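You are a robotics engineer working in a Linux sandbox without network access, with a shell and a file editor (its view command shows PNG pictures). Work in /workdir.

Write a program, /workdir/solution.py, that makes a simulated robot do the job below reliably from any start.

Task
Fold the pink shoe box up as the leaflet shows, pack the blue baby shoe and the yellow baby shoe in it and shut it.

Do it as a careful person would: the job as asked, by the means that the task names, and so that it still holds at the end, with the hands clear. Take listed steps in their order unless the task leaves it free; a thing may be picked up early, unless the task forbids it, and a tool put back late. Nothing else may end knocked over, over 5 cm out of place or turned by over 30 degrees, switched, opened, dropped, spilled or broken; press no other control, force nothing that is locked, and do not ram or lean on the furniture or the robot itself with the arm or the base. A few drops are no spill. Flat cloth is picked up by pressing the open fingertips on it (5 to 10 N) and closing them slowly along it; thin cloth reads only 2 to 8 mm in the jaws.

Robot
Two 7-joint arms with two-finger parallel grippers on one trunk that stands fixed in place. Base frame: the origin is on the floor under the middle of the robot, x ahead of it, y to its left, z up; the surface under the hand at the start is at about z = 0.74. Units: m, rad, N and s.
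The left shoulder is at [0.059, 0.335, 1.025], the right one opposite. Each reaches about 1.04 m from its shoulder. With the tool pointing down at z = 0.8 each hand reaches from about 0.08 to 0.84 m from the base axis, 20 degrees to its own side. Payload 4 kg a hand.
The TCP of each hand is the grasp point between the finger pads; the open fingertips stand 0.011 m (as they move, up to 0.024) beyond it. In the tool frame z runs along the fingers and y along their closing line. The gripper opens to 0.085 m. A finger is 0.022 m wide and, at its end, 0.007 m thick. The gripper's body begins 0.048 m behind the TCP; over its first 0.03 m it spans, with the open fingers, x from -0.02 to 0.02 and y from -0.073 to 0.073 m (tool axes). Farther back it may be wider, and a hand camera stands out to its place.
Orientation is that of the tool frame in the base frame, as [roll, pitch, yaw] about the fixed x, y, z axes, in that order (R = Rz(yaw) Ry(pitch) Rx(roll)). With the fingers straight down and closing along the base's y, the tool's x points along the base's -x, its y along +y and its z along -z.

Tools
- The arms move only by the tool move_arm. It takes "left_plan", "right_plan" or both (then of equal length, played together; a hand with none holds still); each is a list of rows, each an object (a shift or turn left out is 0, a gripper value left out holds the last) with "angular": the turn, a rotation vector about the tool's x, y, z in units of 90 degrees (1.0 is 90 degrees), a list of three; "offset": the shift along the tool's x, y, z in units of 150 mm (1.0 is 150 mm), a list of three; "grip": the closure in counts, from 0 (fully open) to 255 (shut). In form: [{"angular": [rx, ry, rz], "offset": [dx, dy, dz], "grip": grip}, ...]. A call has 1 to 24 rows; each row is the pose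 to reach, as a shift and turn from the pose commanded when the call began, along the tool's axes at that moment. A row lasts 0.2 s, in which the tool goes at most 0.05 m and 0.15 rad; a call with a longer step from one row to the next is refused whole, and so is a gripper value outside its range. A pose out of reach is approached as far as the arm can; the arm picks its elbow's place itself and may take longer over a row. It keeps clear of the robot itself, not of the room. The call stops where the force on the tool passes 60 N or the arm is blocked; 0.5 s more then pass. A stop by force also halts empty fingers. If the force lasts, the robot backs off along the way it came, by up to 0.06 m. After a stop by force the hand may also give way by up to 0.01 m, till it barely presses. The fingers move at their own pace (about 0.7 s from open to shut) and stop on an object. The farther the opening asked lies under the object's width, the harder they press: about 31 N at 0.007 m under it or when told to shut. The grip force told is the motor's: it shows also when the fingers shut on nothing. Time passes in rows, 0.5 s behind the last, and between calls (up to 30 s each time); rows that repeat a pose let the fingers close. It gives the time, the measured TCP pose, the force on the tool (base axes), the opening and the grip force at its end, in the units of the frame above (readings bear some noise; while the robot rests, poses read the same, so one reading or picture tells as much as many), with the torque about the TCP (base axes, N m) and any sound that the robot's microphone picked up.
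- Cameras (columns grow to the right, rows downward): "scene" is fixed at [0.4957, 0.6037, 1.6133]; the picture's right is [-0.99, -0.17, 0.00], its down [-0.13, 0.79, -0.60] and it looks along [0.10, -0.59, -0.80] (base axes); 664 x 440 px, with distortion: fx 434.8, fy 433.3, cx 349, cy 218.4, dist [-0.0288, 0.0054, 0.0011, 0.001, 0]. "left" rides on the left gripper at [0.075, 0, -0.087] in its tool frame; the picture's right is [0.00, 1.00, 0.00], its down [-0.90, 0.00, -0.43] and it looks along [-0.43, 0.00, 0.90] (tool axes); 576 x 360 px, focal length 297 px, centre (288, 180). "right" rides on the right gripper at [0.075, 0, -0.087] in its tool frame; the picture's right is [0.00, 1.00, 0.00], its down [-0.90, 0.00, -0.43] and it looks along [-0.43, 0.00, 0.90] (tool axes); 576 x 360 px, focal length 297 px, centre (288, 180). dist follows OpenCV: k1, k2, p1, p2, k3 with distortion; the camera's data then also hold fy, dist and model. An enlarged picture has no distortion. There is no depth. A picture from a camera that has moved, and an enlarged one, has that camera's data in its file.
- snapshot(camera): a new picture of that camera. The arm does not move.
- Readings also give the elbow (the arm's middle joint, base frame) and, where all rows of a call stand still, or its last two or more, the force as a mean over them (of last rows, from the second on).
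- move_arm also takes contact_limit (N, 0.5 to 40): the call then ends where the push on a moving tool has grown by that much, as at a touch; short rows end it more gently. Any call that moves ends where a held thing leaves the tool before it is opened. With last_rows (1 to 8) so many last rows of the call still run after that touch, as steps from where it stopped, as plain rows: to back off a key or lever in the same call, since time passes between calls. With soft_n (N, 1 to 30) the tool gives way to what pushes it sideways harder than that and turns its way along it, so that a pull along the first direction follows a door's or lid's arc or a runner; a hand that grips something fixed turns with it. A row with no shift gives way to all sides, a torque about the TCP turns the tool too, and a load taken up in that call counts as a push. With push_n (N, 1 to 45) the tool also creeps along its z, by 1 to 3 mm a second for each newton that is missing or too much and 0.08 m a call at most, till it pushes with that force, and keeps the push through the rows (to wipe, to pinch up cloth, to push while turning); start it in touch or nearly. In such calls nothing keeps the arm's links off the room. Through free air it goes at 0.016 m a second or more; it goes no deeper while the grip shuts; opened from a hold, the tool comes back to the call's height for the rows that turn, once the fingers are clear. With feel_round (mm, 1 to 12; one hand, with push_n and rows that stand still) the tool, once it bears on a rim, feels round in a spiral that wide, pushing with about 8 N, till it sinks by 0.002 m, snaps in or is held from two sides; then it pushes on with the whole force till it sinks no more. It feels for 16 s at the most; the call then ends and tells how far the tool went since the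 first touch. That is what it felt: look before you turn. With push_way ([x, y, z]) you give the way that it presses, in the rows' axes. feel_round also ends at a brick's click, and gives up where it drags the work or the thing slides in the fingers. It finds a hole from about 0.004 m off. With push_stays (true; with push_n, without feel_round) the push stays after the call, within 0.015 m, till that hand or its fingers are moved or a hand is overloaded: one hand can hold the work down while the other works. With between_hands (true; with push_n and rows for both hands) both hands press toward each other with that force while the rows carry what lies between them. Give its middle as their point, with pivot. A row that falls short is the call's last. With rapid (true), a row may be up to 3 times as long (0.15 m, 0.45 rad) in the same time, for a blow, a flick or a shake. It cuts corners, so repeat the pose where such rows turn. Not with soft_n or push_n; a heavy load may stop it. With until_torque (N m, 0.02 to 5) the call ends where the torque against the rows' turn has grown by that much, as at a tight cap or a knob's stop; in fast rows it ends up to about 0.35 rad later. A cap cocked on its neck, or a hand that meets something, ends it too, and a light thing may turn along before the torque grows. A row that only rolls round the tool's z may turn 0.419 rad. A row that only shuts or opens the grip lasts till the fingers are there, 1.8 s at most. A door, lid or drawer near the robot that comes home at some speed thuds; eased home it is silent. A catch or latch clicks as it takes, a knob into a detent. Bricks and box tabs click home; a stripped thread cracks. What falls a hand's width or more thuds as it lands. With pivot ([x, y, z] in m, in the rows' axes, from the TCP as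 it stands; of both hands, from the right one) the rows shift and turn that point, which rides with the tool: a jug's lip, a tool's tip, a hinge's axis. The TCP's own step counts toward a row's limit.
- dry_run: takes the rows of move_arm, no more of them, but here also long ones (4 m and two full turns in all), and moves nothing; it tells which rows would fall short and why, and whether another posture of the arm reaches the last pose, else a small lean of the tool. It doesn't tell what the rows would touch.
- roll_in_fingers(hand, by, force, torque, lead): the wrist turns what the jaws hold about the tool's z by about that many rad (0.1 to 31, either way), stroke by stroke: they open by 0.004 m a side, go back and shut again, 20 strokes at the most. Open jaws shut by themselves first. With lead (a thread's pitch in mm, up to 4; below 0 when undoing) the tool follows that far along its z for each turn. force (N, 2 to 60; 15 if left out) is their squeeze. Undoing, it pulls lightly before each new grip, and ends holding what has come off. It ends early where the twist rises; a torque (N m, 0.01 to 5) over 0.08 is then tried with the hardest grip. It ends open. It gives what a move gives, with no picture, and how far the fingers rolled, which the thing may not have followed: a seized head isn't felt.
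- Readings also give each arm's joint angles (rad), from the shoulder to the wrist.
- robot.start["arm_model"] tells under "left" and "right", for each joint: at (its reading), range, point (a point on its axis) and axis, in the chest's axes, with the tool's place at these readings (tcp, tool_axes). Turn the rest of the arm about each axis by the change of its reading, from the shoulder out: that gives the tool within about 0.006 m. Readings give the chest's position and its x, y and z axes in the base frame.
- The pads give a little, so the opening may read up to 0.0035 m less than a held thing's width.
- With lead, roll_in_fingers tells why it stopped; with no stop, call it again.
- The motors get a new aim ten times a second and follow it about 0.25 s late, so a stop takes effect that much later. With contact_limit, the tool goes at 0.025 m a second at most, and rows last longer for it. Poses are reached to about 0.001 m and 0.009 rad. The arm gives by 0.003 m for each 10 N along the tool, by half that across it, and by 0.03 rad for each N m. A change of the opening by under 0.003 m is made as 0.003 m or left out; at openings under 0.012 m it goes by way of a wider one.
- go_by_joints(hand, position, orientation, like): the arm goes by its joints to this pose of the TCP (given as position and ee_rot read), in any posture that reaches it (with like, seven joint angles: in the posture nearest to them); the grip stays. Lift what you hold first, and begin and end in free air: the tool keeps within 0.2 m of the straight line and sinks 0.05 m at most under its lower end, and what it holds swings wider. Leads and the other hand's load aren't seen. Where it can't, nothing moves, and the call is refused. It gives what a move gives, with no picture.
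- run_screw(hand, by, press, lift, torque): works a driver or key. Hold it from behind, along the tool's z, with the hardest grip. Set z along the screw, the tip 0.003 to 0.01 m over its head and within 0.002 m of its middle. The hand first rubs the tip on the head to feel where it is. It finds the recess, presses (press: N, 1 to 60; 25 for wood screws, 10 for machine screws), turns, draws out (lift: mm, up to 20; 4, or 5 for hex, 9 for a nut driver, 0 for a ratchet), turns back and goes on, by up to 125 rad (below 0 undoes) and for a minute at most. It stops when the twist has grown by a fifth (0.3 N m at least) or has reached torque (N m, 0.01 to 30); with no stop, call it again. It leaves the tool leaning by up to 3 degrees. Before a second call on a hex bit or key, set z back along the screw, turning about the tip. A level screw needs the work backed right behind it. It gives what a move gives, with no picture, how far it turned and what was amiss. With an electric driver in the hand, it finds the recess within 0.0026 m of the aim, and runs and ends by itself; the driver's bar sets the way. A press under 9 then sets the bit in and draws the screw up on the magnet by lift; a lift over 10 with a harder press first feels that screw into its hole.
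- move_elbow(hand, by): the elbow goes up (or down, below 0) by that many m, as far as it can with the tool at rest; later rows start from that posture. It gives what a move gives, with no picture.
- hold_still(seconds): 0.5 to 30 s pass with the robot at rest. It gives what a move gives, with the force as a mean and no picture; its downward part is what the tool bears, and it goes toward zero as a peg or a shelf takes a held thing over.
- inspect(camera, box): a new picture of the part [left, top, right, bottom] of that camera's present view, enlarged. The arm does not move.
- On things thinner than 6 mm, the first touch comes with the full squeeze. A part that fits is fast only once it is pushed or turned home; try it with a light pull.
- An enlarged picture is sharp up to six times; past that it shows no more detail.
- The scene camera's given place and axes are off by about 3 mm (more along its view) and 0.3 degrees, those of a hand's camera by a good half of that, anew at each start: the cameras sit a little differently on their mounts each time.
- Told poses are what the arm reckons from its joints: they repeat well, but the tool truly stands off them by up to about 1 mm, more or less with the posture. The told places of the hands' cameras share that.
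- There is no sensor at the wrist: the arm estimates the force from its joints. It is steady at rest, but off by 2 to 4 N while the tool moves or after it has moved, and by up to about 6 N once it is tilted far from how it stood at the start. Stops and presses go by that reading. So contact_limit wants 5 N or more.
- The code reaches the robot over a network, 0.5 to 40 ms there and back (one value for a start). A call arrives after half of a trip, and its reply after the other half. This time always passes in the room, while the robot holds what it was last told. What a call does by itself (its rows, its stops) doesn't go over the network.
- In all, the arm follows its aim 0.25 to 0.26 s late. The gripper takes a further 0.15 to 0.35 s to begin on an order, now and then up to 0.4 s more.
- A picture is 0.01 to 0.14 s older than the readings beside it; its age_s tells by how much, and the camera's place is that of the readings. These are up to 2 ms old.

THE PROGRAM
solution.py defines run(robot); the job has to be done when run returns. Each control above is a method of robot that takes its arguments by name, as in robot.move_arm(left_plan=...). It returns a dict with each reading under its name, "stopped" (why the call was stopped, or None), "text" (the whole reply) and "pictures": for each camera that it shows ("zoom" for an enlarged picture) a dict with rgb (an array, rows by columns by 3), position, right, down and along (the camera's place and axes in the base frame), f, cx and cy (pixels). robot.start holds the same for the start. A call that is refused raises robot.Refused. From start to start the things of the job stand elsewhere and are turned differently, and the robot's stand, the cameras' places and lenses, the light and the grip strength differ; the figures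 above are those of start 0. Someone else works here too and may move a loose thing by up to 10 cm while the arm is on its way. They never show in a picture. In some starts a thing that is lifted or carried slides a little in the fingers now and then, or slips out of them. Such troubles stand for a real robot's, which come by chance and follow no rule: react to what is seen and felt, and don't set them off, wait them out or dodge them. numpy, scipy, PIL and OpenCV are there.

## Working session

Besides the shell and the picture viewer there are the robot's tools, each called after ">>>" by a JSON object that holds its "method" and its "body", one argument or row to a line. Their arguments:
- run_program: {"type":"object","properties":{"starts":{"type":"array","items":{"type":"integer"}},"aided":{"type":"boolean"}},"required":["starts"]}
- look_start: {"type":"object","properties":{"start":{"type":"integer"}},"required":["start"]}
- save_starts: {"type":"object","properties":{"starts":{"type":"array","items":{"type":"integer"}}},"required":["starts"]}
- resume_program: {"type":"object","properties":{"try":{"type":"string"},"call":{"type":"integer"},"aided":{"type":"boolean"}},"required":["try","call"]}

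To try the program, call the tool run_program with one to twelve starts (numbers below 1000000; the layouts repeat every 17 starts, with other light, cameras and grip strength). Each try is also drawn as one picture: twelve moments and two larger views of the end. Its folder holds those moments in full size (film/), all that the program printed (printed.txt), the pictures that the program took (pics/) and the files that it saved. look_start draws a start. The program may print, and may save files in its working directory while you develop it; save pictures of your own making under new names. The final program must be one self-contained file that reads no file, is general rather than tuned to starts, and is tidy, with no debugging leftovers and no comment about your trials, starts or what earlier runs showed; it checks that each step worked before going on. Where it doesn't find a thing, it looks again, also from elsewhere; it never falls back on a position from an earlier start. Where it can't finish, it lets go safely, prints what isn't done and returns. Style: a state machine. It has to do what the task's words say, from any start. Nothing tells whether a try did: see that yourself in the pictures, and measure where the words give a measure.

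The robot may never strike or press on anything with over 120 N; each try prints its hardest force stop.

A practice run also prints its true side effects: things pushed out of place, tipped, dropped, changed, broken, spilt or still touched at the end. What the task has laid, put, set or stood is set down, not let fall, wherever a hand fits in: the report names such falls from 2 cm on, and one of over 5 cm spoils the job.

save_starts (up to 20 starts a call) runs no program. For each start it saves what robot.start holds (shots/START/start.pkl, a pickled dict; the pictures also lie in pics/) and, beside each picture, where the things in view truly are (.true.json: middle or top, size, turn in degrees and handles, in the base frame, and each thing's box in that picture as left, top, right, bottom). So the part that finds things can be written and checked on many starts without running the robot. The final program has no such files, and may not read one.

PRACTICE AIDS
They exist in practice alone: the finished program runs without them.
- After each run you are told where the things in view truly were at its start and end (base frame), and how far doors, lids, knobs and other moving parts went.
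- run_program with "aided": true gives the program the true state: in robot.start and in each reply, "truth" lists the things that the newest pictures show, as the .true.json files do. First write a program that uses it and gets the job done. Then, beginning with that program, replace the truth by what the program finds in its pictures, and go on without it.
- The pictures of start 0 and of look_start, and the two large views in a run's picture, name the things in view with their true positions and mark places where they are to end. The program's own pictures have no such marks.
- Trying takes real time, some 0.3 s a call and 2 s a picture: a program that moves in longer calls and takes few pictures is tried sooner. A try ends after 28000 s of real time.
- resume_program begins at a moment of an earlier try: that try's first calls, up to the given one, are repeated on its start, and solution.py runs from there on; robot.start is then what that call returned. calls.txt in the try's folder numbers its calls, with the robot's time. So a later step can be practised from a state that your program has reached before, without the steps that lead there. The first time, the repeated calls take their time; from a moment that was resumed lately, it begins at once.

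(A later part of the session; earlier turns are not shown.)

>>> {"method": "run_program", "body": {
  "starts": [64,65,69,70,55],
  "aided": true
}}

```text
start 64: the program ran to its end; ended at 503 s after 423 calls; force stops 0; side effects: none; picture: runs/073_start64/film.png
truly, at the start (base frame, m): pink shoe box middle [0.525, -0.114, 0.741], turned -60.0 degrees; blue baby shoe middle [0.492, 0.157, 0.755], turned -1.0 degrees; pink shoe box inside top [0.527, -0.114, 0.743], turned -60.0 degrees; yellow baby shoe middle [0.475, -0.378, 0.755], turned 35.0 degrees; pink shoe box right front ear middle [0.5, -0.271, 0.741], turned to -0.0 degrees (shut 90.0, open 0.0); pink shoe box right side middle [0.587, -0.221, 0.741], turned to 0.0 degrees (shut 90.0, open 0.0); pink shoe box left side middle [0.464, -0.008, 0.741], turned to 0.0 degrees (shut 90.0, open 0.0); pink shoe box left back ear middle [0.55, 0.042, 0.741], turned to 0.0 degrees (shut 90.0, open 0.0); pink shoe box right back ear middle [0.673, -0.171, 0.741], turned to 0.0 degrees (shut 90.0, open 0.0); pink shoe box front wall middle [0.438, -0.165, 0.741], turned to -0.0 degrees (shut 90.0, open 0.0); pink shoe box wall top middle [0.412, -0.18, 0.741], turned to -0.0 degrees (shut 90.0, open 0.0); pink shoe box inner wall middle [0.386, -0.194, 0.741], turned to -0.0 degrees (shut 90.0, open 0.0); pink shoe box left front ear middle [0.377, -0.058, 0.741], turned to -0.0 degrees (shut 90.0, open 0.0); pink shoe box left lid wing middle [0.642, 0.082, 0.741], turned to 0.0 degrees (shut 90.0, open 0.0); pink shoe box back wall middle [0.612, -0.064, 0.741], turned to -0.0 degrees (shut 90.0, open 0.0); pink shoe box lid middle [0.695, -0.016, 0.741], turned to 0.0 degrees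 (shut 90.0, open 0.0)
truly, at the end (base frame, m): pink shoe box inside top [0.39, -0.03, 0.743], turned -91.0 degrees; pink shoe box left lid wing middle [0.396, 0.061, 0.771], turned to 93.7 degrees (shut 90.0, open 0.0); pink shoe box right lid wing middle [0.391, -0.12, 0.771], turned to 94.5 degrees (shut 90.0, open 0.0); pink shoe box left side middle [0.391, 0.067, 0.768], turned to 90.1 degrees (shut 90.0, open 0.0); pink shoe box right side middle [0.386, -0.126, 0.768], turned to 89.8 degrees (shut 90.0, open 0.0); pink shoe box lid middle [0.396, -0.03, 0.791], turned to 94.9 degrees (shut 90.0, open 0.0); pink shoe box wall top middle [0.318, -0.028, 0.794], turned to 94.4 degrees (shut 90.0, open 0.0); pink shoe box back wall middle [0.464, -0.032, 0.768], turned to 87.8 degrees (shut 90.0, open 0.0); pink shoe box inner wall middle [0.321, -0.028, 0.768], turned to 84.9 degrees (shut 90.0, open 0.0); pink shoe box lid flap middle [0.326, -0.028, 0.766], turned to 84.8 degrees (shut 90.0, open 0.0); pink shoe box front wall middle [0.314, -0.028, 0.768], turned to 89.5 degrees (shut 90.0, open 0.0); duster middle [0.614, 0.405, 0.759], its own corners [[0.683, 0.45, 0.741], [0.662, 0.376, 0.758], [0.524, 0.354, 0.741], [0.527, 0.437, 0.751]], 24% lying open
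truly, parts that move: pink shoe box right front ear turns from 90 (shut) to 0 (open) degrees: -0 at the start, -30.3 to 144 on the way, 89.6 at the end; pink shoe box right side turns from 90 (shut) to 0 (open) degrees: 0 at the start, 0 to 147.5 on the way, 89.8 at the end; pink shoe box left side turns from 90 (shut) to 0 (open) degrees: 0 at the start, 0 to 147.1 on the way, 90.1 at the end; pink shoe box left back ear turns from 90 (shut) to 0 (open) degrees: 0 at the start, -28.7 to 147.8 on the way, 89.5 at the end; pink shoe box right back ear turns from 90 (shut) to 0 (open) degrees: 0 at the start, -30.3 to 148.6 on the way, 89.5 at the end; pink shoe box front wall turns from 90 (shut) to 0 (open) degrees: -0 at the start, -0.1 to 90 on the way, 89.5 at the end; pink shoe box wall top turns from 90 (shut) to 0 (open) degrees: -0 at the start, -0.5 to 94.7 on the way, 94.4 at the end; pink shoe box inner wall turns from 90 (shut) to 0 (open) degrees: -0 at the start, -0.4 to 109.5 on the way, 84.9 at the end
The box is folded, packed and shut.

start 65: the program ran to its end; ended at 456 s after 397 calls; force stops 0; side effects: none; picture: runs/073_start65/film.png
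truly, at the start (base frame, m): pink shoe box middle [0.41, 0.033, 0.741], turned -63.0 degrees; blue baby shoe middle [0.384, 0.413, 0.755], turned -122.0 degrees; pink shoe box inside top [0.411, 0.034, 0.743], turned -63.0 degrees; yellow baby shoe middle [0.402, -0.229, 0.755], turned 110.0 degrees; pink shoe box left lid wing middle [0.536, 0.224, 0.741], turned to 0.0 degrees (shut 90.0, open 0.0); pink shoe box left back ear middle [0.442, 0.188, 0.741], turned to 0.0 degrees (shut 90.0, open 0.0); pink shoe box lid flap middle [0.665, 0.165, 0.741], turned to 0.0 degrees (shut 90.0, open 0.0); pink shoe box lid middle [0.584, 0.123, 0.741], turned to 0.0 degrees (shut 90.0, open 0.0); pink shoe box back wall middle [0.499, 0.079, 0.741], turned to -0.0 degrees (shut 90.0, open 0.0); leaflet middle [0.849, 0.171, 0.873], turned -82.0 degrees; pink shoe box right front ear middle [0.377, -0.122, 0.741], turned to -0.0 degrees (shut 90.0, open 0.0); pink shoe box right side middle [0.466, -0.076, 0.741], turned to 0.0 degrees (shut 90.0, open 0.0); pink shoe box left side middle [0.353, 0.143, 0.741], turned to 0.0 degrees (shut 90.0, open 0.0); pink shoe box right lid wing middle [0.639, 0.025, 0.741], turned to 0.0 degrees (shut 90.0, open 0.0); pink shoe box right back ear middle [0.555, -0.03, 0.741], turned to 0.0 degrees (shut 90.0, open 0.0); pink shoe box front wall middle [0.32, -0.013, 0.741], turned to -0.0 degrees (shut 90.0, open 0.0)
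truly, at the end (base frame, m): pink shoe box middle [0.391, 0.031, 0.741], turned -88.0 degrees; pink shoe box inside top [0.393, 0.031, 0.743], turned -88.0 degrees; pink shoe box right lid wing middle [0.399, -0.06, 0.771], turned to 93.7 degrees (shut 90.0, open 0.0); pink shoe box left lid wing middle [0.393, 0.121, 0.771], turned to 94.3 degrees (shut 90.0, open 0.0); pink shoe box right side middle [0.394, -0.066, 0.768], turned to 90.0 degrees (shut 90.0, open 0.0); pink shoe box left side middle [0.388, 0.127, 0.768], turned to 89.7 degrees (shut 90.0, open 0.0); pink shoe box lid middle [0.398, 0.031, 0.791], turned to 94.9 degrees (shut 90.0, open 0.0); pink shoe box wall top middle [0.32, 0.028, 0.794], turned to 93.4 degrees (shut 90.0, open 0.0); pink shoe box back wall middle [0.466, 0.033, 0.768], turned to 87.8 degrees (shut 90.0, open 0.0); pink shoe box inner wall middle [0.324, 0.028, 0.768], turned to 85.9 degrees (shut 90.0, open 0.0); pink shoe box lid flap middle [0.328, 0.028, 0.766], turned to 84.8 degrees (shut 90.0, open 0.0); pink shoe box front wall middle [0.317, 0.028, 0.768], turned to 89.5 degrees (shut 90.0, open 0.0)
truly, parts that move: pink shoe box left lid wing turns from 90 (shut) to 0 (open) degrees: 0 at the start, 0 to 161.8 on the way, 94.3 at the end; pink shoe box left back ear turns from 90 (shut) to 0 (open) degrees: 0 at the start, -27.9 to 147.4 on the way, 89.5 at the end; pink shoe box lid flap turns from 90 (shut) to 0 (open) degrees: 0 at the start, 0 to 113.8 on the way, 84.8 at the end; pink shoe box lid turns from 90 (shut) to 0 (open) degrees: 0 at the start, -0.3 to 95 on the way, 94.9 at the end; pink shoe box back wall turns from 90 (shut) to 0 (open) degrees: -0 at the start, -0.1 to 90.5 on the way, 87.8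 at the end; pink shoe box right front ear turns from 90 (shut) to 0 (open) degrees: -0 at the start, -27.9 to 146.1 on the way, 89.6 at the end; pink shoe box right side turns from 90 (shut) to 0 (open) degrees: 0 at the start, 0 to 146.7 on the way, 90 at the end; pink shoe box left side turns from 90 (shut) to 0 (open) degrees: 0 at the start, 0 to 146.9 on the way, 89.7 at the end
The box is folded, packed and shut.

start 69: the program ran to its end; ended at 503 s after 445 calls; force stops 0; side effects: none; picture: runs/073_start69/film.png
truly, at the start (base frame, m): pink shoe box middle [0.518, 0.039, 0.741], turned -114.0 degrees; blue baby shoe middle [0.496, 0.306, 0.755], turned 29.0 degrees; pink shoe box inside top [0.52, 0.038, 0.743], turned -114.0 degrees; yellow baby shoe middle [0.509, -0.271, 0.755], turned 53.0 degrees; pink shoe box left front ear middle [0.478, 0.192, 0.741], turned to -0.0 degrees (shut 90.0, open 0.0); pink shoe box right side middle [0.467, -0.073, 0.741], turned to 0.0 degrees (shut 90.0, open 0.0); pink shoe box right back ear middle [0.559, -0.114, 0.741], turned to 0.0 degrees (shut 90.0, open 0.0); pink shoe box right front ear middle [0.376, -0.032, 0.741], turned to -0.0 degrees (shut 90.0, open 0.0); pink shoe box left side middle [0.569, 0.151, 0.741], turned to 0.0 degrees (shut 90.0, open 0.0); pink shoe box wall top middle [0.399, 0.093, 0.741], turned to -0.0 degrees (shut 90.0, open 0.0); pink shoe box inner wall middle [0.372, 0.105, 0.741], turned to -0.0 degrees (shut 90.0, open 0.0); pink shoe box front wall middle [0.426, 0.081, 0.741], turned to -0.0 degrees (shut 90.0, open 0.0); pink shoe box right lid wing middle [0.654, -0.145, 0.741], turned to 0.0 degrees (shut 90.0, open 0.0); pink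 shoe box back wall middle [0.61, -0.003, 0.741], turned to -0.0 degrees (shut 90.0, open 0.0); pink shoe box left back ear middle [0.66, 0.11, 0.741], turned to 0.0 degrees (shut 90.0, open 0.0); pink shoe box lid middle [0.697, -0.042, 0.741], turned to 0.0 degrees (shut 90.0, open 0.0)
truly, at the end (base frame, m): pink shoe box inside top [0.397, 0.0, 0.743], turned -88.0 degrees; pink shoe box right lid wing middle [0.404, -0.091, 0.771], turned to 94.3 degrees (shut 90.0, open 0.0); pink shoe box left lid wing middle [0.397, 0.091, 0.771], turned to 93.5 degrees (shut 90.0, open 0.0); pink shoe box right side middle [0.399, -0.097, 0.768], turned to 90.2 degrees (shut 90.0, open 0.0); pink shoe box left side middle [0.392, 0.096, 0.768], turned to 89.8 degrees (shut 90.0, open 0.0); pink shoe box lid middle [0.403, 0.0, 0.791], turned to 94.9 degrees (shut 90.0, open 0.0); pink shoe box wall top middle [0.325, -0.003, 0.794], turned to 93.8 degrees (shut 90.0, open 0.0); pink shoe box back wall middle [0.471, 0.002, 0.768], turned to 87.8 degrees (shut 90.0, open 0.0); pink shoe box inner wall middle [0.329, -0.003, 0.768], turned to 85.4 degrees (shut 90.0, open 0.0); pink shoe box lid flap middle [0.333, -0.002, 0.766], turned to 84.8 degrees (shut 90.0, open 0.0); pink shoe box front wall middle [0.321, -0.003, 0.768], turned to 89.5 degrees (shut 90.0, open 0.0)
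truly, parts that move: pink shoe box left front ear turns from 90 (shut) to 0 (open) degrees: -0 at the start, -29.6 to 145 on the way, 89.6 at the end; pink shoe box right side turns from 90 (shut) to 0 (open) degrees: 0 at the start, 0 to 147 on the way, 90.2 at the end; pink shoe box right back ear turns from 90 (shut) to 0 (open) degrees: 0 at the start, -28.1 to 146.9 on the way, 89.5 at the end; pink shoe box right front ear turns from 90 (shut) to 0 (open) degrees: -0 at the start, -28.2 to 145.5 on the way, 89.6 at the end; pink shoe box left side turns from 90 (shut) to 0 (open) degrees: 0 at the start, 0 to 147.3 on the way, 89.8 at the end; pink shoe box wall top turns from 90 (shut) to 0 (open) degrees: -0 at the start, -1.3 to 94.1 on the way, 93.8 at the end; pink shoe box inner wall turns from 90 (shut) to 0 (open) degrees: -0 at the start, -1.1 to 108.2 on the way, 85.4 at the end; pink shoe box front wall turns from 90 (shut) to 0 (open) degrees: -0 at the start, -0.1 to 90.5 on the way, 89.5 at the end
yellow shoe: stopped in row 5 (right hand): the held thing left the tool; the commanded pose is now the measured one
yellow shoe: stopped in row 11 (right hand): the held thing left the tool; the commanded pose is now the measured one
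yellow shoe: stopped in row 11 (right hand): the held thing left the tool; the commanded pose is now the measured one
The box is folded, packed and shut.

start 70: the program ran to its end; ended at 478 s after 420 calls; force stops 0; side effects: none; picture: runs/073_start70/film.png
truly, at the start (base frame, m): pink shoe box middle [0.393, -0.05, 0.741], turned -82.0 degrees; blue baby shoe middle [0.386, 0.227, 0.755], turned 92.0 degrees; pink shoe box inside top [0.395, -0.049, 0.743], turned -82.0 degrees; yellow baby shoe middle [0.396, -0.303, 0.755], turned 90.0 degrees; pink shoe box right back ear middle [0.51, -0.157, 0.741], turned to 0.0 degrees (shut 90.0, open 0.0); pink shoe box left back ear middle [0.474, 0.087, 0.741], turned to 0.0 degrees (shut 90.0, open 0.0); pink shoe box right side middle [0.411, -0.171, 0.741], turned to 0.0 degrees (shut 90.0, open 0.0); pink shoe box left lid wing middle [0.574, 0.09, 0.741], turned to 0.0 degrees (shut 90.0, open 0.0); pink shoe box right lid wing middle [0.607, -0.132, 0.741], turned to 0.0 degrees (shut 90.0, open 0.0); pink shoe box left side middle [0.375, 0.072, 0.741], turned to 0.0 degrees (shut 90.0, open 0.0); pink shoe box right front ear middle [0.312, -0.186, 0.741], turned to -0.0 degrees (shut 90.0, open 0.0); pink shoe box back wall middle [0.493, -0.035, 0.741], turned to -0.0 degrees (shut 90.0, open 0.0); pink shoe box lid middle [0.587, -0.021, 0.741], turned to 0.0 degrees (shut 90.0, open 0.0); duster middle [0.514, 0.455, 0.759], its own corners [[0.583, 0.5, 0.741], [0.562, 0.426, 0.758], [0.424, 0.404, 0.741], [0.427, 0.487, 0.751]], 24% lying open; pink shoe box lid flap middle [0.677, -0.008, 0.741], turned to 0.0 degrees (shut 90.0, open 0.0); pink shoe box left front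 ear middle [0.276, 0.058, 0.741], turned to -0.0 degrees (shut 90.0, open 0.0)
truly, at the end (base frame, m): pink shoe box inside top [0.389, -0.024, 0.743], turned -92.0 degrees; pink shoe box left lid wing middle [0.395, 0.066, 0.771], turned to 94.4 degrees (shut 90.0, open 0.0); pink shoe box right lid wing middle [0.389, -0.115, 0.771], turned to 93.7 degrees (shut 90.0, open 0.0); pink shoe box left side middle [0.391, 0.072, 0.768], turned to 90.1 degrees (shut 90.0, open 0.0); pink shoe box right side middle [0.384, -0.12, 0.768], turned to 89.9 degrees (shut 90.0, open 0.0); pink shoe box lid middle [0.394, -0.024, 0.791], turned to 94.9 degrees (shut 90.0, open 0.0); pink shoe box wall top middle [0.316, -0.022, 0.794], turned to 91.6 degrees (shut 90.0, open 0.0); pink shoe box back wall middle [0.463, -0.026, 0.768], turned to 87.8 degrees (shut 90.0, open 0.0); pink shoe box inner wall middle [0.32, -0.022, 0.768], turned to 87.6 degrees (shut 90.0, open 0.0); pink shoe box lid flap middle [0.325, -0.022, 0.766], turned to 84.8 degrees (shut 90.0, open 0.0); pink shoe box front wall middle [0.313, -0.022, 0.768], turned to 89.5 degrees (shut 90.0, open 0.0); duster middle [0.514, 0.455, 0.759], its own corners [[0.583, 0.5, 0.741], [0.562, 0.426, 0.758], [0.424, 0.404, 0.741], [0.427, 0.487, 0.751]], 24% lying open
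truly, parts that move: pink shoe box right back ear turns from 90 (shut) to 0 (open) degrees: 0 at the start, -31.3 to 146.7 on the way, 89.5 at the end; pink shoe box left back ear turns from 90 (shut) to 0 (open) degrees: 0 at the start, -27.9 to 148.7 on the way, 89.5 at the end; pink shoe box right side turns from 90 (shut) to 0 (open) degrees: 0 at the start, 0 to 147.7 on the way, 89.9 at the end; pink shoe box left lid wing turns from 90 (shut) to 0 (open) degrees: 0 at the start, 0 to 162.1 on the way, 94.4 at the end; pink shoe box right lid wing turns from 90 (shut) to 0 (open) degrees: 0 at the start, 0 to 160.7 on the way, 93.7 at the end; pink shoe box left side turns from 90 (shut) to 0 (open) degrees: 0 at the start, 0 to 146.9 on the way, 90.1 at the end; pink shoe box right front ear turns from 90 (shut) to 0 (open) degrees: -0 at the start, -31.3 to 145.1 on the way, 89.6 at the end; pink shoe box back wall turns from 90 (shut) to 0 (open) degrees: -0 at the start, -0.2 to 90.5 on the way, 87.8 at the end
The box is folded, packed and shut.

start 55: the program ran to its end; ended at 497 s after 445 calls; force stops 0; side effects: none; picture: runs/073_start55/film.png
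truly, at the start (base frame, m): pink shoe box middle [0.392, 0.0, 0.741], turned -102.0 degrees; blue baby shoe middle [0.35, 0.251, 0.755], turned -110.0 degrees; pink shoe box inside top [0.394, -0.001, 0.743], turned -102.0 degrees; yellow baby shoe middle [0.431, -0.234, 0.755], turned 122.0 degrees; pink shoe box right back ear middle [0.464, -0.142, 0.741], turned to 0.0 degrees (shut 90.0, open 0.0); pink shoe box left back ear middle [0.516, 0.099, 0.741], turned to 0.0 degrees (shut 90.0, open 0.0); pink shoe box left side middle [0.418, 0.12, 0.741], turned to 0.0 degrees (shut 90.0, open 0.0); pink shoe box right side middle [0.366, -0.121, 0.741], turned to 0.0 degrees (shut 90.0, open 0.0); pink shoe box right lid wing middle [0.564, -0.152, 0.741], turned to 0.0 degrees (shut 90.0, open 0.0); pink shoe box back wall middle [0.491, -0.022, 0.741], turned to -0.0 degrees (shut 90.0, open 0.0); pink shoe box left lid wing middle [0.611, 0.067, 0.741], turned to 0.0 degrees (shut 90.0, open 0.0); pink shoe box left front ear middle [0.32, 0.141, 0.741], turned to -0.0 degrees (shut 90.0, open 0.0); pink shoe box right front ear middle [0.269, -0.1, 0.741], turned to -0.0 degrees (shut 90.0, open 0.0); pink shoe box lid middle [0.584, -0.042, 0.741], turned to 0.0 degrees (shut 90.0, open 0.0); pink shoe box front wall middle [0.294, 0.021, 0.741], turned to -0.0 degrees (shut 90.0, open 0.0); pink shoe box wall top middle [0.265, 0.027, 0.741], turned to -0.0 degrees (shut 90.0, open 0.0)
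truly, at the end (base frame, m): pink shoe box middle [0.389, 0.007, 0.741], turned -90.0 degrees; pink shoe box inside top [0.391, 0.007, 0.743], turned -90.0 degrees; pink shoe box right lid wing middle [0.395, -0.083, 0.771], turned to 95.1 degrees (shut 90.0, open 0.0); pink shoe box left lid wing middle [0.393, 0.098, 0.771], turned to 93.7 degrees (shut 90.0, open 0.0); pink shoe box right side middle [0.39, -0.089, 0.768], turned to 90.1 degrees (shut 90.0, open 0.0); pink shoe box left side middle [0.388, 0.104, 0.768], turned to 89.9 degrees (shut 90.0, open 0.0); pink shoe box lid middle [0.396, 0.007, 0.791], turned to 94.9 degrees (shut 90.0, open 0.0); pink shoe box wall top middle [0.318, 0.007, 0.794], turned to 93.8 degrees (shut 90.0, open 0.0); pink shoe box back wall middle [0.464, 0.008, 0.768], turned to 87.8 degrees (shut 90.0, open 0.0); pink shoe box inner wall middle [0.322, 0.007, 0.768], turned to 85.4 degrees (shut 90.0, open 0.0); pink shoe box lid flap middle [0.327, 0.007, 0.766], turned to 84.8 degrees (shut 90.0, open 0.0); pink shoe box front wall middle [0.315, 0.007, 0.768], turned to 89.5 degrees (shut 90.0, open 0.0)
truly, parts that move: pink shoe box right back ear turns from 90 (shut) to 0 (open) degrees: 0 at the start, -37.3 to 145.2 on the way, 89.5 at the end; pink shoe box left back ear turns from 90 (shut) to 0 (open) degrees: 0 at the start, -28.6 to 147.7 on the way, 89.5 at the end; pink shoe box left side turns from 90 (shut) to 0 (open) degrees: 0 at the start, 0 to 147.1 on the way, 89.9 at the end; pink shoe box right side turns from 90 (shut) to 0 (open) degrees: 0 at the start, 0 to 149.1 on the way, 90.1 at the end; pink shoe box right lid wing turns from 90 (shut) to 0 (open) degrees: 0 at the start, 0 to 163.9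 on the way, 95.1 at the end; pink shoe box back wall turns from 90 (shut) to 0 (open) degrees: -0 at the start, -0.1 to 90.5 on the way, 87.8 at the end; pink shoe box left lid wing turns from 90 (shut) to 0 (open) degrees: 0 at the start, 0 to 161.1 on the way, 93.7 at the end; pink shoe box left front ear turns from 90 (shut) to 0 (open) degrees: -0 at the start, -28.6 to 145.7 on the way, 89.6 at the end
The box is folded, packed and shut.
```

```bash
cd /workdir; for s in 64 65 69 70 55; do echo == $s; awk '/^STATE front/{f=1} /^STATE back/{print; f=0} f' runs/073_start$s/log.txt | grep -E "TEXT|-48|-47|-49| 4[12]\.[0-9] .*give|BW|STATE back" | cut -c1-190; grep -E "^STATE (left wing|right wing|flap|stand|lid)" runs/073_start$s/log.txt | cut -c1-120; awk '/^STATE flap/{f=1} /^STATE stand/{f=0} f' runs/073_start$s/log.txt | grep -E "TEXT|TRUE|-20\.| -19\." | tail -5| cut -c1-170; done
```

```text
== 64
237 290.4 l q [410.8  64.2 771.5 180.8 -48.   -0.7   0. ] give [-0.1  0.1 -0.2] w 2.9 F [-0.1  1.5  1.5] j [ 57  49 -16 136 111  61   1]
  TRUE (array([460., -31., 815.]), 1.0) BW=86 LBE=89 RBE=89
  TRUE (array([406., -32., 788.]), 1.0) BW=38 LBE=86 RBE=86
247 310.7 l q [434.8  64.5 935.  180.8  -8.   -0.1  36. ] give [ 0.5  0.1 -0.2] w 36.0 F [0.3 0.2 1.5] j [  6  29 -49  98  32  61 114]
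249 313.1 l q [503.1  97.3 955.  180.   10.    0.    0. ] give [0.6 0.7 0.3] w 0.0 F [ 0.9 -1.5  1.1] j [  2  45 -49  67  25  88 134]
249 313.1 r q [ 503.1 -162.7  955.   180.    10.     0.     0. ] give [ 0.  -0.4 -0.1] w 0.0 F [0.1 0.5 0.5] j [ -6  41 -48  74  23  85 141]
STATE back v 19 n 252 t 313.1 seen True ok True [388.5 -32.6] 0.7 floor=38 back=-0 y[  78 -347   41] b[125 228  -1] mis [0.0, 0.0] agr 114441
STATE left wing v 21 n 276 t 344.1 seen True ok True [390.2 -30.6] 0.1 LW=94 y[  81 -348   42] b[121 228  -1] mis [0.0, 
STATE right wing v 23 n 300 t 376.4 seen True ok True [391.5 -32. ] 0.5 RW=95 y[  76 -347   42] b[122 228  -1] mis [0.0,
STATE flap v 25 n 321 t 397.5 seen True ok True [390.1 -31.2] -0.2 flap=51 y[  82 -347   43] b[120 230   0] mis [0.0, 0.
STATE stand v 27 n 339 t 411.4 seen True ok True [390.9 -31.2] -0.3 floor=-0 back=37 lid=0 y[  82 -346   43] b[115 229  
STATE lid v 33 n 424 t 502.6 seen True ok True [388.2 -30.1] -1.4 LBE=91 RBE=99 back=88 LW=97 RW=97 flap=78 lid=95 b[ 7 
332 408.8 r q [ 396.8 -127.7  818.5  179.8  -20.     0.1   36. ] give [-0.8 -0.   0.1] w 36.0 F [-1.1  0.5 -1.2] j [  3  34 -53 130  77  42  65]
  TRUE (array([392., -31., 741.]), 0.0) 
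334 410.0 r q [ 396.8 -127.7  935.   179.8  -20.     0.1   36. ] give [-0.3  0.4  0.2] w 36.0 F [-0.6  1.5 -1.1] j [-15  21 -72 119  49  52  95]
  TRUE (array([392., -31., 741.]), 0.0) 
  TRUE (array([392., -31., 741.]), 0.0) 
== 65
212 250.8 r q [415.  -65.2 771.5 180.2 -48.   -0.1   0. ] give [-0.   0.1 -0.1] w 2.7 F [ 6.7  1.8 -2. ] j [ 56  49 -16 137 113  61   0]
  TRUE (array([465.,  32., 816.]), 0.0) BW=89 LBE=90 RBE=90
  TRUE (array([410.,  31., 789.]), 0.0) BW=40 LBE=86 RBE=86
222 271.2 r q [439.1 -65.1 935.  180.2  -8.   -0.   36. ] give [0.1 0.  0.1] w 36.0 F [ 0.3 -1.4 -2. ] j [  5  29 -49  97  32  61 116]
224 273.6 l q [505.7 161.2 955.  180.   10.    0.    0. ] give [-0.  -0.6  0.2] w 0.0 F [-0.2  3.7  0.5] j [ -5  41 -47  73  23  86 141]
STATE back v 17 n 227 t 273.6 seen True ok True [391.2  31.2] 0.2 floor=40 back=-0 b[ -7 380  58] y[   9 -261  -70] mis [0.0, 0.0] agr 116106
STATE left wing v 19 n 251 t 305.4 seen True ok True [392.3  32.4] -0.2 LW=95 b[-10 379  58] y[   9 -262  -70] mis [0.0,
STATE right wing v 21 n 275 t 335.6 seen True ok True [394.1  30.7] 0.6 RW=94 b[ -7 381  58] y[   4 -259  -71] mis [0.0,
STATE flap v 23 n 296 t 356.8 seen True ok True [393.7  31. ] 1.3 flap=51 b[ -2 381  57] y[   1 -260  -72] mis [0.0, 0.0
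STATE stand v 25 n 314 t 370.3 seen True ok True [393.8  31.2] 1.4 RBE=86 floor=-1 back=37 lid=1 b[ -1 381  59] y[  -1 -
STATE lid v 31 n 398 t 455.9 seen True ok True [390.1  30.3] 2.1 LBE=102 RBE=93 back=88 LW=97 RW=96 flap=62 lid=96 b[ 5 
307 367.8 l q [398.4 127.6 818.5 181.3 -20.   -0.5  36. ] give [-0.3  0.2  0.9] w 36.0 F [-0.6  3.1  0.1] j [  3  35 -54 129  77  44  65]
  TRUE (array([394.,  31., 741.]), 1.0) 
309 368.9 l q [398.4 127.6 935.  181.3 -20.   -0.5  36. ] give [-0.1  0.2  0.4] w 36.0 F [-1.8 -1.3  1.1] j [-15  22 -72 119  49  53  94]
  TRUE (array([394.,  31., 741.]), 1.0) 
  TRUE (array([394.,  31., 741.]), 1.0) 
== 69
212 252.7 r q [417.7 -94.2 771.5 179.9 -48.    0.1   0. ] give [-0.7 -0.5 -0.4] w 2.7 F [-0.1 -1.2  1.2] j [ 53  50 -16 141 117  63  -4]
  TRUE (array([467.,   1., 816.]), 0.0) BW=88 LBE=90 RBE=90
  TRUE (array([412.,   2., 789.]), 0.0) BW=40 LBE=86 RBE=87
STATE back v 17 n 227 t 275.6 seen True ok True [394.8   1.5] -0.1 RBE=86 floor=39 back=-0 b[ 98 302  28] y[ 114 -272   59] mis [0.0, 0.0] agr 116272
STATE left wing v 19 n 251 t 306.3 seen True ok True [396.6   3.6] -0.9 LW=93 b[ 92 302  29] y[ 116 -273   60] mis [0.0,
STATE right wing v 21 n 275 t 338.5 seen True ok True [397.8   1.6] -0.3 RW=95 b[ 95 302  28] y[ 112 -272   59] mis [0.0
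STATE flap v 23 n 296 t 361.4 seen True ok True [396.3   0.8] 0.6 flap=48 b[100 301  27] y[ 110 -273   58] mis [0.0, 0.0
STATE stand v 25 n 315 t 377.9 seen True ok True [397.8   0.5] 1.0 floor=-0 back=38 lid=1 b[ 98 301  27] y[ 105 -272   5
STATE lid v 35 n 446 t 502.7 seen True ok True [396.7  -0.1] 2.2 LBE=90 RBE=90 back=89 LW=97 RW=96 flap=86 lid=95 b[ 8 3
307 373.4 l q [402.4  97.4 818.5 180.6 -20.   -0.2  36. ] give [-0.2  0.4  0.9] w 36.0 F [-1.5 -1.2  0.5] j [ 11  34 -47 125  73  42  67]
  TRUE (array([398.,   0., 741.]), 1.0) 
309 374.6 l q [402.4  97.4 935.  180.6 -20.   -0.2  36. ] give [-0.2 -0.5  0.3] w 36.0 F [-0.8 -1.8  1.1] j [ -3  21 -62 115  47  53  94]
  TRUE (array([398.,   0., 741.]), 1.0) 
  TRUE (array([398.,   0., 741.]), 1.0) 
== 70
211 251.8 l q [410.8  68.6 771.5 179.9 -48.    0.1   0. ] give [-0.2 -0.2  0.1] w 2.9 F [-0.7 -0.3 -0.3] j [ 57  49 -15 137 113  61  -1]
  TRUE (array([457., -26., 815.]), 0.0) BW=86 LBE=89 RBE=89
  TRUE (array([404., -26., 787.]), 0.0) BW=38 LBE=86 RBE=85
221 271.5 l q [434.8  68.5 935.  179.9  -8.    0.   36. ] give [0.2 0.3 0.5] w 35.9 F [-1.2  0.6  0.7] j [  6  28 -47  98  30  61 116]
STATE back v 17 n 226 t 273.2 seen True ok True [387.6 -24.8] -0.4 floor=38 back=0 b[ -1 251 -88] y[   8 -277   90] mis [0.0, 0.0] agr 115814
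STATE left wing v 19 n 250 t 303.6 seen True ok True [389.1 -23.4] -1.0 LW=94 b[ -5 250 -87] y[  10 -278  -90] mis [0.0,
STATE right wing v 23 n 297 t 355.0 seen True ok True [390.2 -24.4] -0.7 RW=94 y[   7 -277   90] b[ 18 253   0] mis [0.0
STATE flap v 25 n 318 t 375.8 seen True ok True [389.6 -24.6] -1.1 flap=48 y[  10 -276  -90] b[ 17 253   0] mis [0.0, 0.
STATE stand v 27 n 337 t 391.9 seen True ok True [388.9 -24. ] -1.0 floor=-0 back=36 lid=1 y[  10 -277  -86] b[ 17 252  
STATE lid v 33 n 421 t 477.8 seen True ok True [387.9 -23.3] -2.2 LBE=90 RBE=90 back=88 LW=97 RW=97 flap=86 lid=93 b[ 5 
329 386.8 r q [ 394.8 -121.3  818.5  178.9  -20.     0.4   36. ] give [ 0.3 -0.1 -0.4] w 35.9 F [-1.2  0.2 -1. ] j [ 45  23   2 130  48  18  91]
  TRUE (array([389., -25., 741.]), -1.0) 
331 387.9 r q [ 394.8 -121.3  935.   178.9  -20.     0.4   36. ] give [-0.7  0.3  0.1] w 35.9 F [-2.   0.  -1.6] j [ 31   8 -14 120  25  40 117]
  TRUE (array([389., -25., 741.]), -1.0) 
  TRUE (array([389., -25., 741.]), -1.0) 
== 55
258 291.4 r q [412.4 -89.2 771.5 179.  -48.    0.9   0. ] give [-0.2 -0.5  0.2] w 2.9 F [ 0.6 -1.1  2.5] j [ 53  50 -18 140 114  64  -2]
  TRUE (array([462.,   6., 815.]), -1.0) BW=87 LBE=89 RBE=90
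  TRUE (array([408.,   7., 789.]), -1.0) BW=39 LBE=86 RBE=87
270 312.9 l q [505.  137.7 955.  180.   10.    0.    0. ] give [-0.2  0.   0.2] w 0.0 F [ 0.1 -0.6 -1.4] j [ -3  42 -47  71  23  86 138]
STATE back v 21 n 273 t 312.9 seen True ok True [391.5   8.5] -1.1 RBE=84 floor=40 back=0 b[-27 242   4] y[  47 -253    2] mis [0.0, 0.0] agr 115075
STATE left wing v 23 n 297 t 343.6 seen True ok True [392.    9.6] -1.5 LW=94 b[-29 241   4] y[  48 -255    2] mis [0.0,
STATE right wing v 25 n 321 t 374.3 seen True ok True [393.7   8.1] -0.9 RW=96 b[-28 242   4] y[  43 -254    1] mis [0.0
STATE flap v 27 n 342 t 395.8 seen True ok True [392.9   7.6] -0.1 flap=48 b[-24 243   3] y[  40 -254    1] mis [0.0, 0.
STATE stand v 29 n 362 t 413.2 seen True ok True [392.3   9. ] -0.3 LBE=86 floor=0 back=38 lid=0 b[-25 242   2] y[  43 -
STATE lid v 35 n 446 t 496.8 seen True ok True [390.    8.3] 0.5 LBE=90 RBE=90 back=88 LW=97 flap=86 lid=92 b[ 5 39 -5] 
353 407.0 l q [400.  104.1 818.5 179.9 -20.    0.   36. ] give [ 0.  -0.5 -0.1] w 36.0 F [ 1.   1.3 -1.2] j [  4  39 -58 126  77  49  64]
  TRUE (array([392.,   8., 741.]), 0.0) 
355 408.2 l q [400.  104.1 935.  179.9 -20.    0.   36. ] give [-0.4  0.1 -0.3] w 36.0 F [-0.8  0.6 -0.1] j [-11  27 -75 117  54  58  89]
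  TRUE (array([392.,   8., 741.]), 0.0) 
  TRUE (array([392.,   8., 741.]), 0.0) 
```

```bash
cd /workdir; awk '/^STATE blue shoe/{f=1} /^STATE lid/{f=0} f' runs/073_start69/log.txt | grep -vE "^  TRUE .*\) $" | grep -vE "^[0-9]+ [0-9.]+ l q" | cut -c1-175 | head -70
```

```text
STATE blue shoe v 27 n 338 t 399.1 seen True ok False [397.4   0.5] 1.0  y[ 106 -272   59] b[ 5 36  1] mis [0.0, 0.0] agr 88020
339 401.9 r q [ 507.6 -269.8  935.    59.8    0.     0.    76. ] give [ 0.5 -0.8 -0. ] w 76.5 F [-0.1  0.1 -0.4] j [ -4  26 -17  93   8  63  44]
341 403.0 r q [ 507.6 -269.8  860.    59.8    0.     0.    76. ] give [0.  0.2 0.5] w 76.5 F [-0.4 -0.6 -1.2] j [ -3  32 -16 100  11  50  42]
LOOK 28 n 343 misfit before [0.0]
344 404.2 r q [ 510.5 -272.3  806.    55.9    0.     0.    76. ] give [-0.4 -0.4  0.3] w 76.5 F [ 0.5 -1.3 -0.8] j [ -2  37 -14 102  12  42  38]
346 407.0 r q [ 510.5 -272.3  751.    55.9    0.     0.    76. ] give [-0.2  0.4 -0.3] w 76.5 F [ 0.2  0.5 -0.7] j [  0  43 -11 104  14  34  36]
348 409.2 r q [ 510.5 -272.3  749.    55.9    0.     0.     0. ] give [-0.4  0.  -0.1] w 42.0 F [ 0.7  1.  -0.8] j [ -1  42 -12 104  14  35  37]
  TEXT 350 ['stopped in row 5 (right hand): the held thing left the tool; the commanded pose is now the']
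350 410.6 r q [ 497.  -242.7  815.    71.8   -0.2    0.2   32. ] give [0. 0. 0.] w 32.1 F [ 0.2 -0.6 -1.7] j [ -1  35 -18 103  15  44  47]
354 414.3 r q [ 497.1 -242.5  865.    71.7   -0.2    0.1   42.1] give [0.1 0.  0.2] w 42.0 F [-0.7  0.1 -1.2] j [ -3  30 -20 100  13  52  49]
356 415.2 r q [ 497.1 -242.5  935.    71.7   -0.2    0.1   42.1] give [0.1 0.1 0.3] w 42.0 F [ 0.3  0.7 -1. ] j [ -4  25 -22  94  10  63  51]
358 417.4 r q [ 407.4 -129.5  955.   180.    10.     0.     0. ] give [-0.5  0.7 -0. ] w 0.0 F [ 0.7 -0.7 -1.2] j [ -7  33 -54  90  20  78 131]
LOOK 29 n 361 misfit before [0.0, 0.0]
STATE yellow shoe v 29 n 361 t 417.4 seen True ok False [397.7   0.6] 0.9  b[ 6 36  1] y[ 118 -257   56] mis [0.0, 0.0] agr 87228
362 420.4 r q [ 519.8 -254.5  935.    56.9    0.     0.    76. ] give [ 0.1 -0.5 -0.8] w 75.9 F [-0.1 -1.  -0.4] j [ -3  28 -19  91  10  63  39]
364 421.5 r q [ 519.8 -254.5  860.    56.9    0.     0.    76. ] give [ 0.4  0.3 -0. ] w 75.9 F [-1.  -0.5  0.1] j [ -2  33 -17  97  12  52  37]
LOOK 30 n 366 misfit before [0.0]
367 422.7 r q [ 522.2 -258.1  806.    53.1    0.     0.    76. ] give [-0.4 -0.7 -0. ] w 75.9 F [ 1.1  0.  -0.4] j [ -1  38 -14 100  13  43  33]
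369 425.4 r q [ 522.2 -258.1  751.    53.1    0.     0.    76. ] give [-0.3  0.  -0.5] w 75.9 F [ 0.4 -0.2 -0.7] j [  1  44 -12 102  15  36  32]
371 427.2 r q [ 522.2 -258.1  749.    53.1    0.     0.     0. ] give [-0.1  0.2  0.3] w 41.7 F [ 0.7 -0.3 -0.2] j [  0  43 -13 102  15  37  32]
  TEXT 373 ['stopped in row 11 (right hand): the held thing left the tool; the commanded pose is now th']
373 429.6 r q [ 451.7 -129.   815.1  128.    -0.     0.2   31.7] give [0. 0. 0.] w 30.3 F [-0.2 -0.6 -0.4] j [  4  38 -35 104  29  48  75]
377 433.2 r q [ 451.5 -128.9  865.   128.     0.1    0.3   40.3] give [-0.3  0.3  0. ] w 40.5 F [ 0.7  0.  -0.7] j [  2  34 -38 100  25  55  78]
379 434.1 r q [ 451.5 -128.9  935.   128.     0.1    0.3   40.3] give [-0.3  0.2  0.6] w 40.5 F [ 1.   0.2 -2.1] j [  0  28 -41  94  20  65  82]
381 435.6 r q [ 407.7 -129.4  955.   180.    10.     0.     0. ] give [0.4 0.9 0.3] w 0.0 F [ 0.1 -0.9 -0.5] j [-16  50 -85  89  41  90 110]
LOOK 31 n 385 misfit before [0.0, 0.0]
STATE yellow shoe v 31 n 385 t 437.8 seen True ok False [398.1   0.4] 1.0  b[ 6 36  2] y[  47 -146   -1] mis [0.0, 0.0] agr 87651
386 439.6 r q [ 447.6 -144.5  935.   180.     0.     0.    76. ] give [-0.1  0.3  0.1] w 76.5 F [ 0.6 -0.2 -0.3] j [ -8  31 -51  97  26  65 130]
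388 440.8 r q [ 447.6 -144.5  860.   180.     0.     0.    76. ] give [-0.5  0.  -0.3] w 76.8 F [ 0.6 -0.4  0.3] j [ -5  37 -47 103  32  54 125]
LOOK 32 n 390 misfit before [0.0]
391 443.5 r q [ 467.5 -161.1  806.   112.9    0.     0.    76. ] give [ 0.1 -0.1 -0.1] w 76.8 F [-0.1 -0.6  0.2] j [  5  38 -25 105  22  42  70]
393 446.3 r q [ 467.5 -161.1  751.   112.9    0.     0.    76. ] give [-0.2 -0.2 -0.5] w 76.8 F [ 0.4 -0.5 -0.3] j [  8  43 -21 107  26  34  67]
395 448.5 r q [ 467.5 -161.1  749.   112.9    0.     0.     0. ] give [0.4 0.1 0.7] w 41.1 F [-0.8 -1.2  1.5] j [  8  43 -22 107  25  36  68]
  TEXT 397 ['stopped in row 11 (right hand): the held thing left the tool; the commanded pose is now th']
397 451.4 r q [401.6 -37.9 798.5 181.2  -0.2   0.2  31.1] give [0. 0. 0.] w 31.2 F [ 0.9  0.2 -0.9] j [ 14  43 -42 103  38  49 107]
401 455.2 r q [401.7 -37.9 865.  181.2  -0.2   0.1  40.9] give [-0.  -0.4  0.2] w 40.8 F [ 0.  -0.3 -0.7] j [ 11  38 -47  99  32  58 112]
403 456.2 r q [401.7 -37.9 935.  181.2  -0.2   0.1  40.9] give [-0.2  0.3  0.8] w 40.8 F [-0.1 -0.2 -1. ] j [  8  33 -51  92  27  68 116]
405 457.3 r q [ 408.1 -129.6  955.   180.    10.     0.     0. ] give [-0.6  0.6  0.2] w 0.0 F [ 1.2  0.3 -0.9] j [ -7  33 -54  89  20  78 131]
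LOOK 33 n 408 misfit before [0.0, 0.0]
STATE yellow shoe v 33 n 408 t 457.3 seen True ok False [398.    0.6] 1.0  b[ 6 36  1] y[  1 -38  -7] mis [0.0, 0.0] agr 78905
409 460.9 r q [299.7  -1.1 925.  181.  -35.   -0.6  76. ] give [ 0.1  0.2 -0. ] w 75.9 F [ 0.4 -0.4  0.1] j [ 59  19 -27 121  58  54  56]
LOOK 34 n 412 misfit before [0.0, 0.0]
413 462.3 r q [299.7  -1.1 773.9 181.  -35.   -0.6  76. ] give [-0.2 -0.1 -0.1] w 75.9 F [-1.1 -0.4  0.2] j [ 67  42 -18 128  87  46  18]
415 463.2 r q [313.7  -0.9 773.9 181.  -35.   -0.6  76. ] give [-0.2  0.  -0.2] w 75.9 F [-1.  -0.9  0.2] j [ 65  42 -17 128  89  45  19]
  TRUE (array([399.,   0., 742.]), 1.0) BW=68 LBE=88 lid=3 RBE=88
  TRUE (array([399.,   0., 742.]), 1.0) BW=90 LBE=90 lid=28 RBE=90
  TRUE (array([399.,   0., 742.]), 1.0) lid=33
  TRUE (array([399.,   0., 741.]), 1.0) lid=63
425 476.7 r q [282.8  -1.4 872.3 181.  -15.   -0.3  76. ] give [-1.   0.3 -0.5] w 75.9 F [-0.3 -0.8 -0.2] j [ 35  27 -44 117  46  48  74]
427 480.0 r q [339.8  -0.4 825.3 181.  -15.   -0.3  76. ] give [-1.3  0.5 -0. ] w 75.9 F [-4.1 -0.9  1.9] j [ 32  34 -38 115  54  43  74]
  TRUE (array([399.,   0., 741.]), 1.0) BW=87 lid=67 LF=113
429 481.8 r q [335.4  -0.5 801.4 181.  -15.   -0.3  76. ] give [-1.4  0.2 -0.8] w 75.9 F [-3.6 -1.  -0.7] j [ 35  37 -35 117  59  39  69]
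  TRUE (array([399.,   0., 741.]), 2.0) lid=78 LF=115
431 483.8 r q [272.8  -1.6 807.3 181.  -15.   -0.3  76. ] give [ 0.1 -0.6  0.7] w 75.9 F [1.2 0.2 0. ] j [ 42  34 -36 122  58  40  60]
  TRUE (array([397.,   0., 741.]), 2.0) LF=96
  TRUE (array([396.,   0., 741.]), 2.0) lid=89 LF=90
  TRUE (array([396.,   0., 741.]), 2.0) lid=95 LF=85
440 498.0 r q [272.8  -1.6 985.  181.  -15.   -0.3  76. ] give [-0.2 -0.9  0.2] w 75.9 F [-0.4 -0.9 -1.1] j [ 26  16 -52 106  30  63  91]
442 500.0 r q [ 408.  -129.4  985.   180.    10.     0.     0. ] give [ 0.1 -0.5 -0.2] w 0.0 F [ 1.1 -0.4 -0.2] j [ -6  30 -50  86  16  82 134]
LOOK 35 n 446 misfit before [0.3, 0.314]
```

```bash
cd /workdir; for s in 64 65 69 70 55; do awk '/^STATE front/{f=1} /^STATE back/{f=0} f' runs/073_start$s/log.txt | grep -B1 -E "BW=8" | head -1| cut -c1-190;  awk '/^STATE flap/{f=1} /^STATE stand/{f=0} f' runs/073_start$s/log.txt | grep -E " q " | sed -n 4p | cut -c1-190; done; cat runs/063_start69/printed.txt; grep -h "misfit before" runs/073_start*/log.txt | wc -l; for s in 64 65 69 70 55; do awk '/^STATE front/{f=1} /^STATE stand/{f=0} f' runs/073_start$s/log.txt | grep LOOK | awk '{printf "%s%s ", $7,$8}'; echo; done; grep -c TEXT runs/073_start*/log.txt; grep -h TEXT runs/073_start*/log.txt | sed 's/TEXT [0-9]*//' | cut -c1-100 | sort | uniq -c
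```

```text
240 296.6 l q [490.8  65.3 791.5 180.8  42.    0.6   0. ] give [-2.   0.   3.1] w 2.9 F [-2.2 -1.   5.3] j [ 12  80 -46  32  21 112 142]
330 406.9 r q [ 413.9 -127.8  771.5  179.8  -20.     0.1    0. ] give [-0.1  0.3  0.2] w 2.9 F [0.4 0.7 0.3] j [  6  42 -47 130  90  43  55]
215 257.0 r q [495.  -64.9 791.5 180.2  42.    0.1   0. ] give [-0.5  0.4  3.2] w 2.7 F [-8.7 -0.1  4.5] j [ 14  81 -45  28  22 114 144]
305 365.9 l q [415.5 128.  771.5 181.3 -20.   -0.5   0. ] give [0.1 0.3 0.4] w 2.7 F [-1.1  1.5  1.6] j [  6  42 -48 129  89  43  56]
215 259.0 r q [497.7 -94.3 791.5 179.9  42.   -0.1   0. ] give [-1.1 -0.5  2.3] w 2.7 F [-3.8 -3.3  4.6] j [ 10  78 -41  34  19 112 146]
305 371.4 l q [419.5  97.5 771.5 180.6 -20.   -0.2   0. ] give [-0.   0.   0.5] w 2.7 F [ 1.4 -2.3  4.1] j [ 13  41 -42 125  84  40  59]
214 258.0 l q [490.8  68.5 791.5 179.9  42.   -0.    0. ] give [-2.1  1.2  3.5] w 2.9 F [-5.1  6.1 11. ] j [ 12  80 -45  32  21 113 143]
327 384.9 r q [ 411.9 -121.6  771.5  178.9  -20.     0.4    0. ] give [-0.1 -0.3 -0.7] w 2.9 F [-1.8  0.4 -0.7] j [ 53  32  16 131  55   5  84]
261 297.6 r q [492.4 -90.7 791.5 179.   42.   -0.8   0. ] give [-1.7 -0.3  2.1] w 3.2 F [-8.2 -4.8  5.8] j [  9  79 -46  36  22 111 143]
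351 404.9 l q [417.1 104.1 771.5 179.9 -20.    0.    0. ] give [0.2 0.1 0.2] w 2.9 F [ 0.   0.9 -0.4] j [  6  46 -52 126  88  48  58]
The box is folded, packed and shut.
167
[0.0,0.0] [0.067,0.064] [0.0,0.0] [0.019,0.019] [0.0,0.0] [0.02,0.016] [0.0,0.0] [0.006,0.003] [0.0,0.0] [0.332,0.328] 
[0.0,0.0] [0.071,0.062] [0.0,0.0] [0.018,0.018] [0.0,0.0] [0.02,0.017] [0.0,0.0] [0.004,0.006] [0.0,0.0] [0.341,0.357] 
[0.0,0.0] [0.073,0.052] [0.0,0.0] [0.019,0.019] [0.0,0.0] [0.019,0.02] [0.0,0.0] [0.003,0.006] [0.0,0.0] [0.353,0.348] 
[0.0,0.0] [0.066,0.054] [0.0,0.0] [0.018,0.019] [0.0] [0.0,0.0] [0.0,0.0] [0.02,0.018] [0.0,0.0] [0.009,0.004] [0.0,0.0] [0.33,0.269] 
[0.0,0.0] [0.082,0.066] [0.0,0.0] [0.02,0.017] [0.0,0.0] [0.022,0.02] [0.0,0.0] [0.003,0.005] [0.005,0.0] [0.346,0.354] 
runs/073_start55/log.txt:1
runs/073_start64/log.txt:2
runs/073_start65/log.txt:2
runs/073_start69/log.txt:5
runs/073_start70/log.txt:1
      5    ['heard: click, click']
      2    ['stopped in row 11 (right hand): the held thing left the tool; the commanded pose is now th']
      2    ['stopped in row 5 (left hand): the held thing left the tool; the commanded pose is now the ']
      2    ['stopped in row 5 (right hand): the held thing left the tool; the commanded pose is now the']
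```

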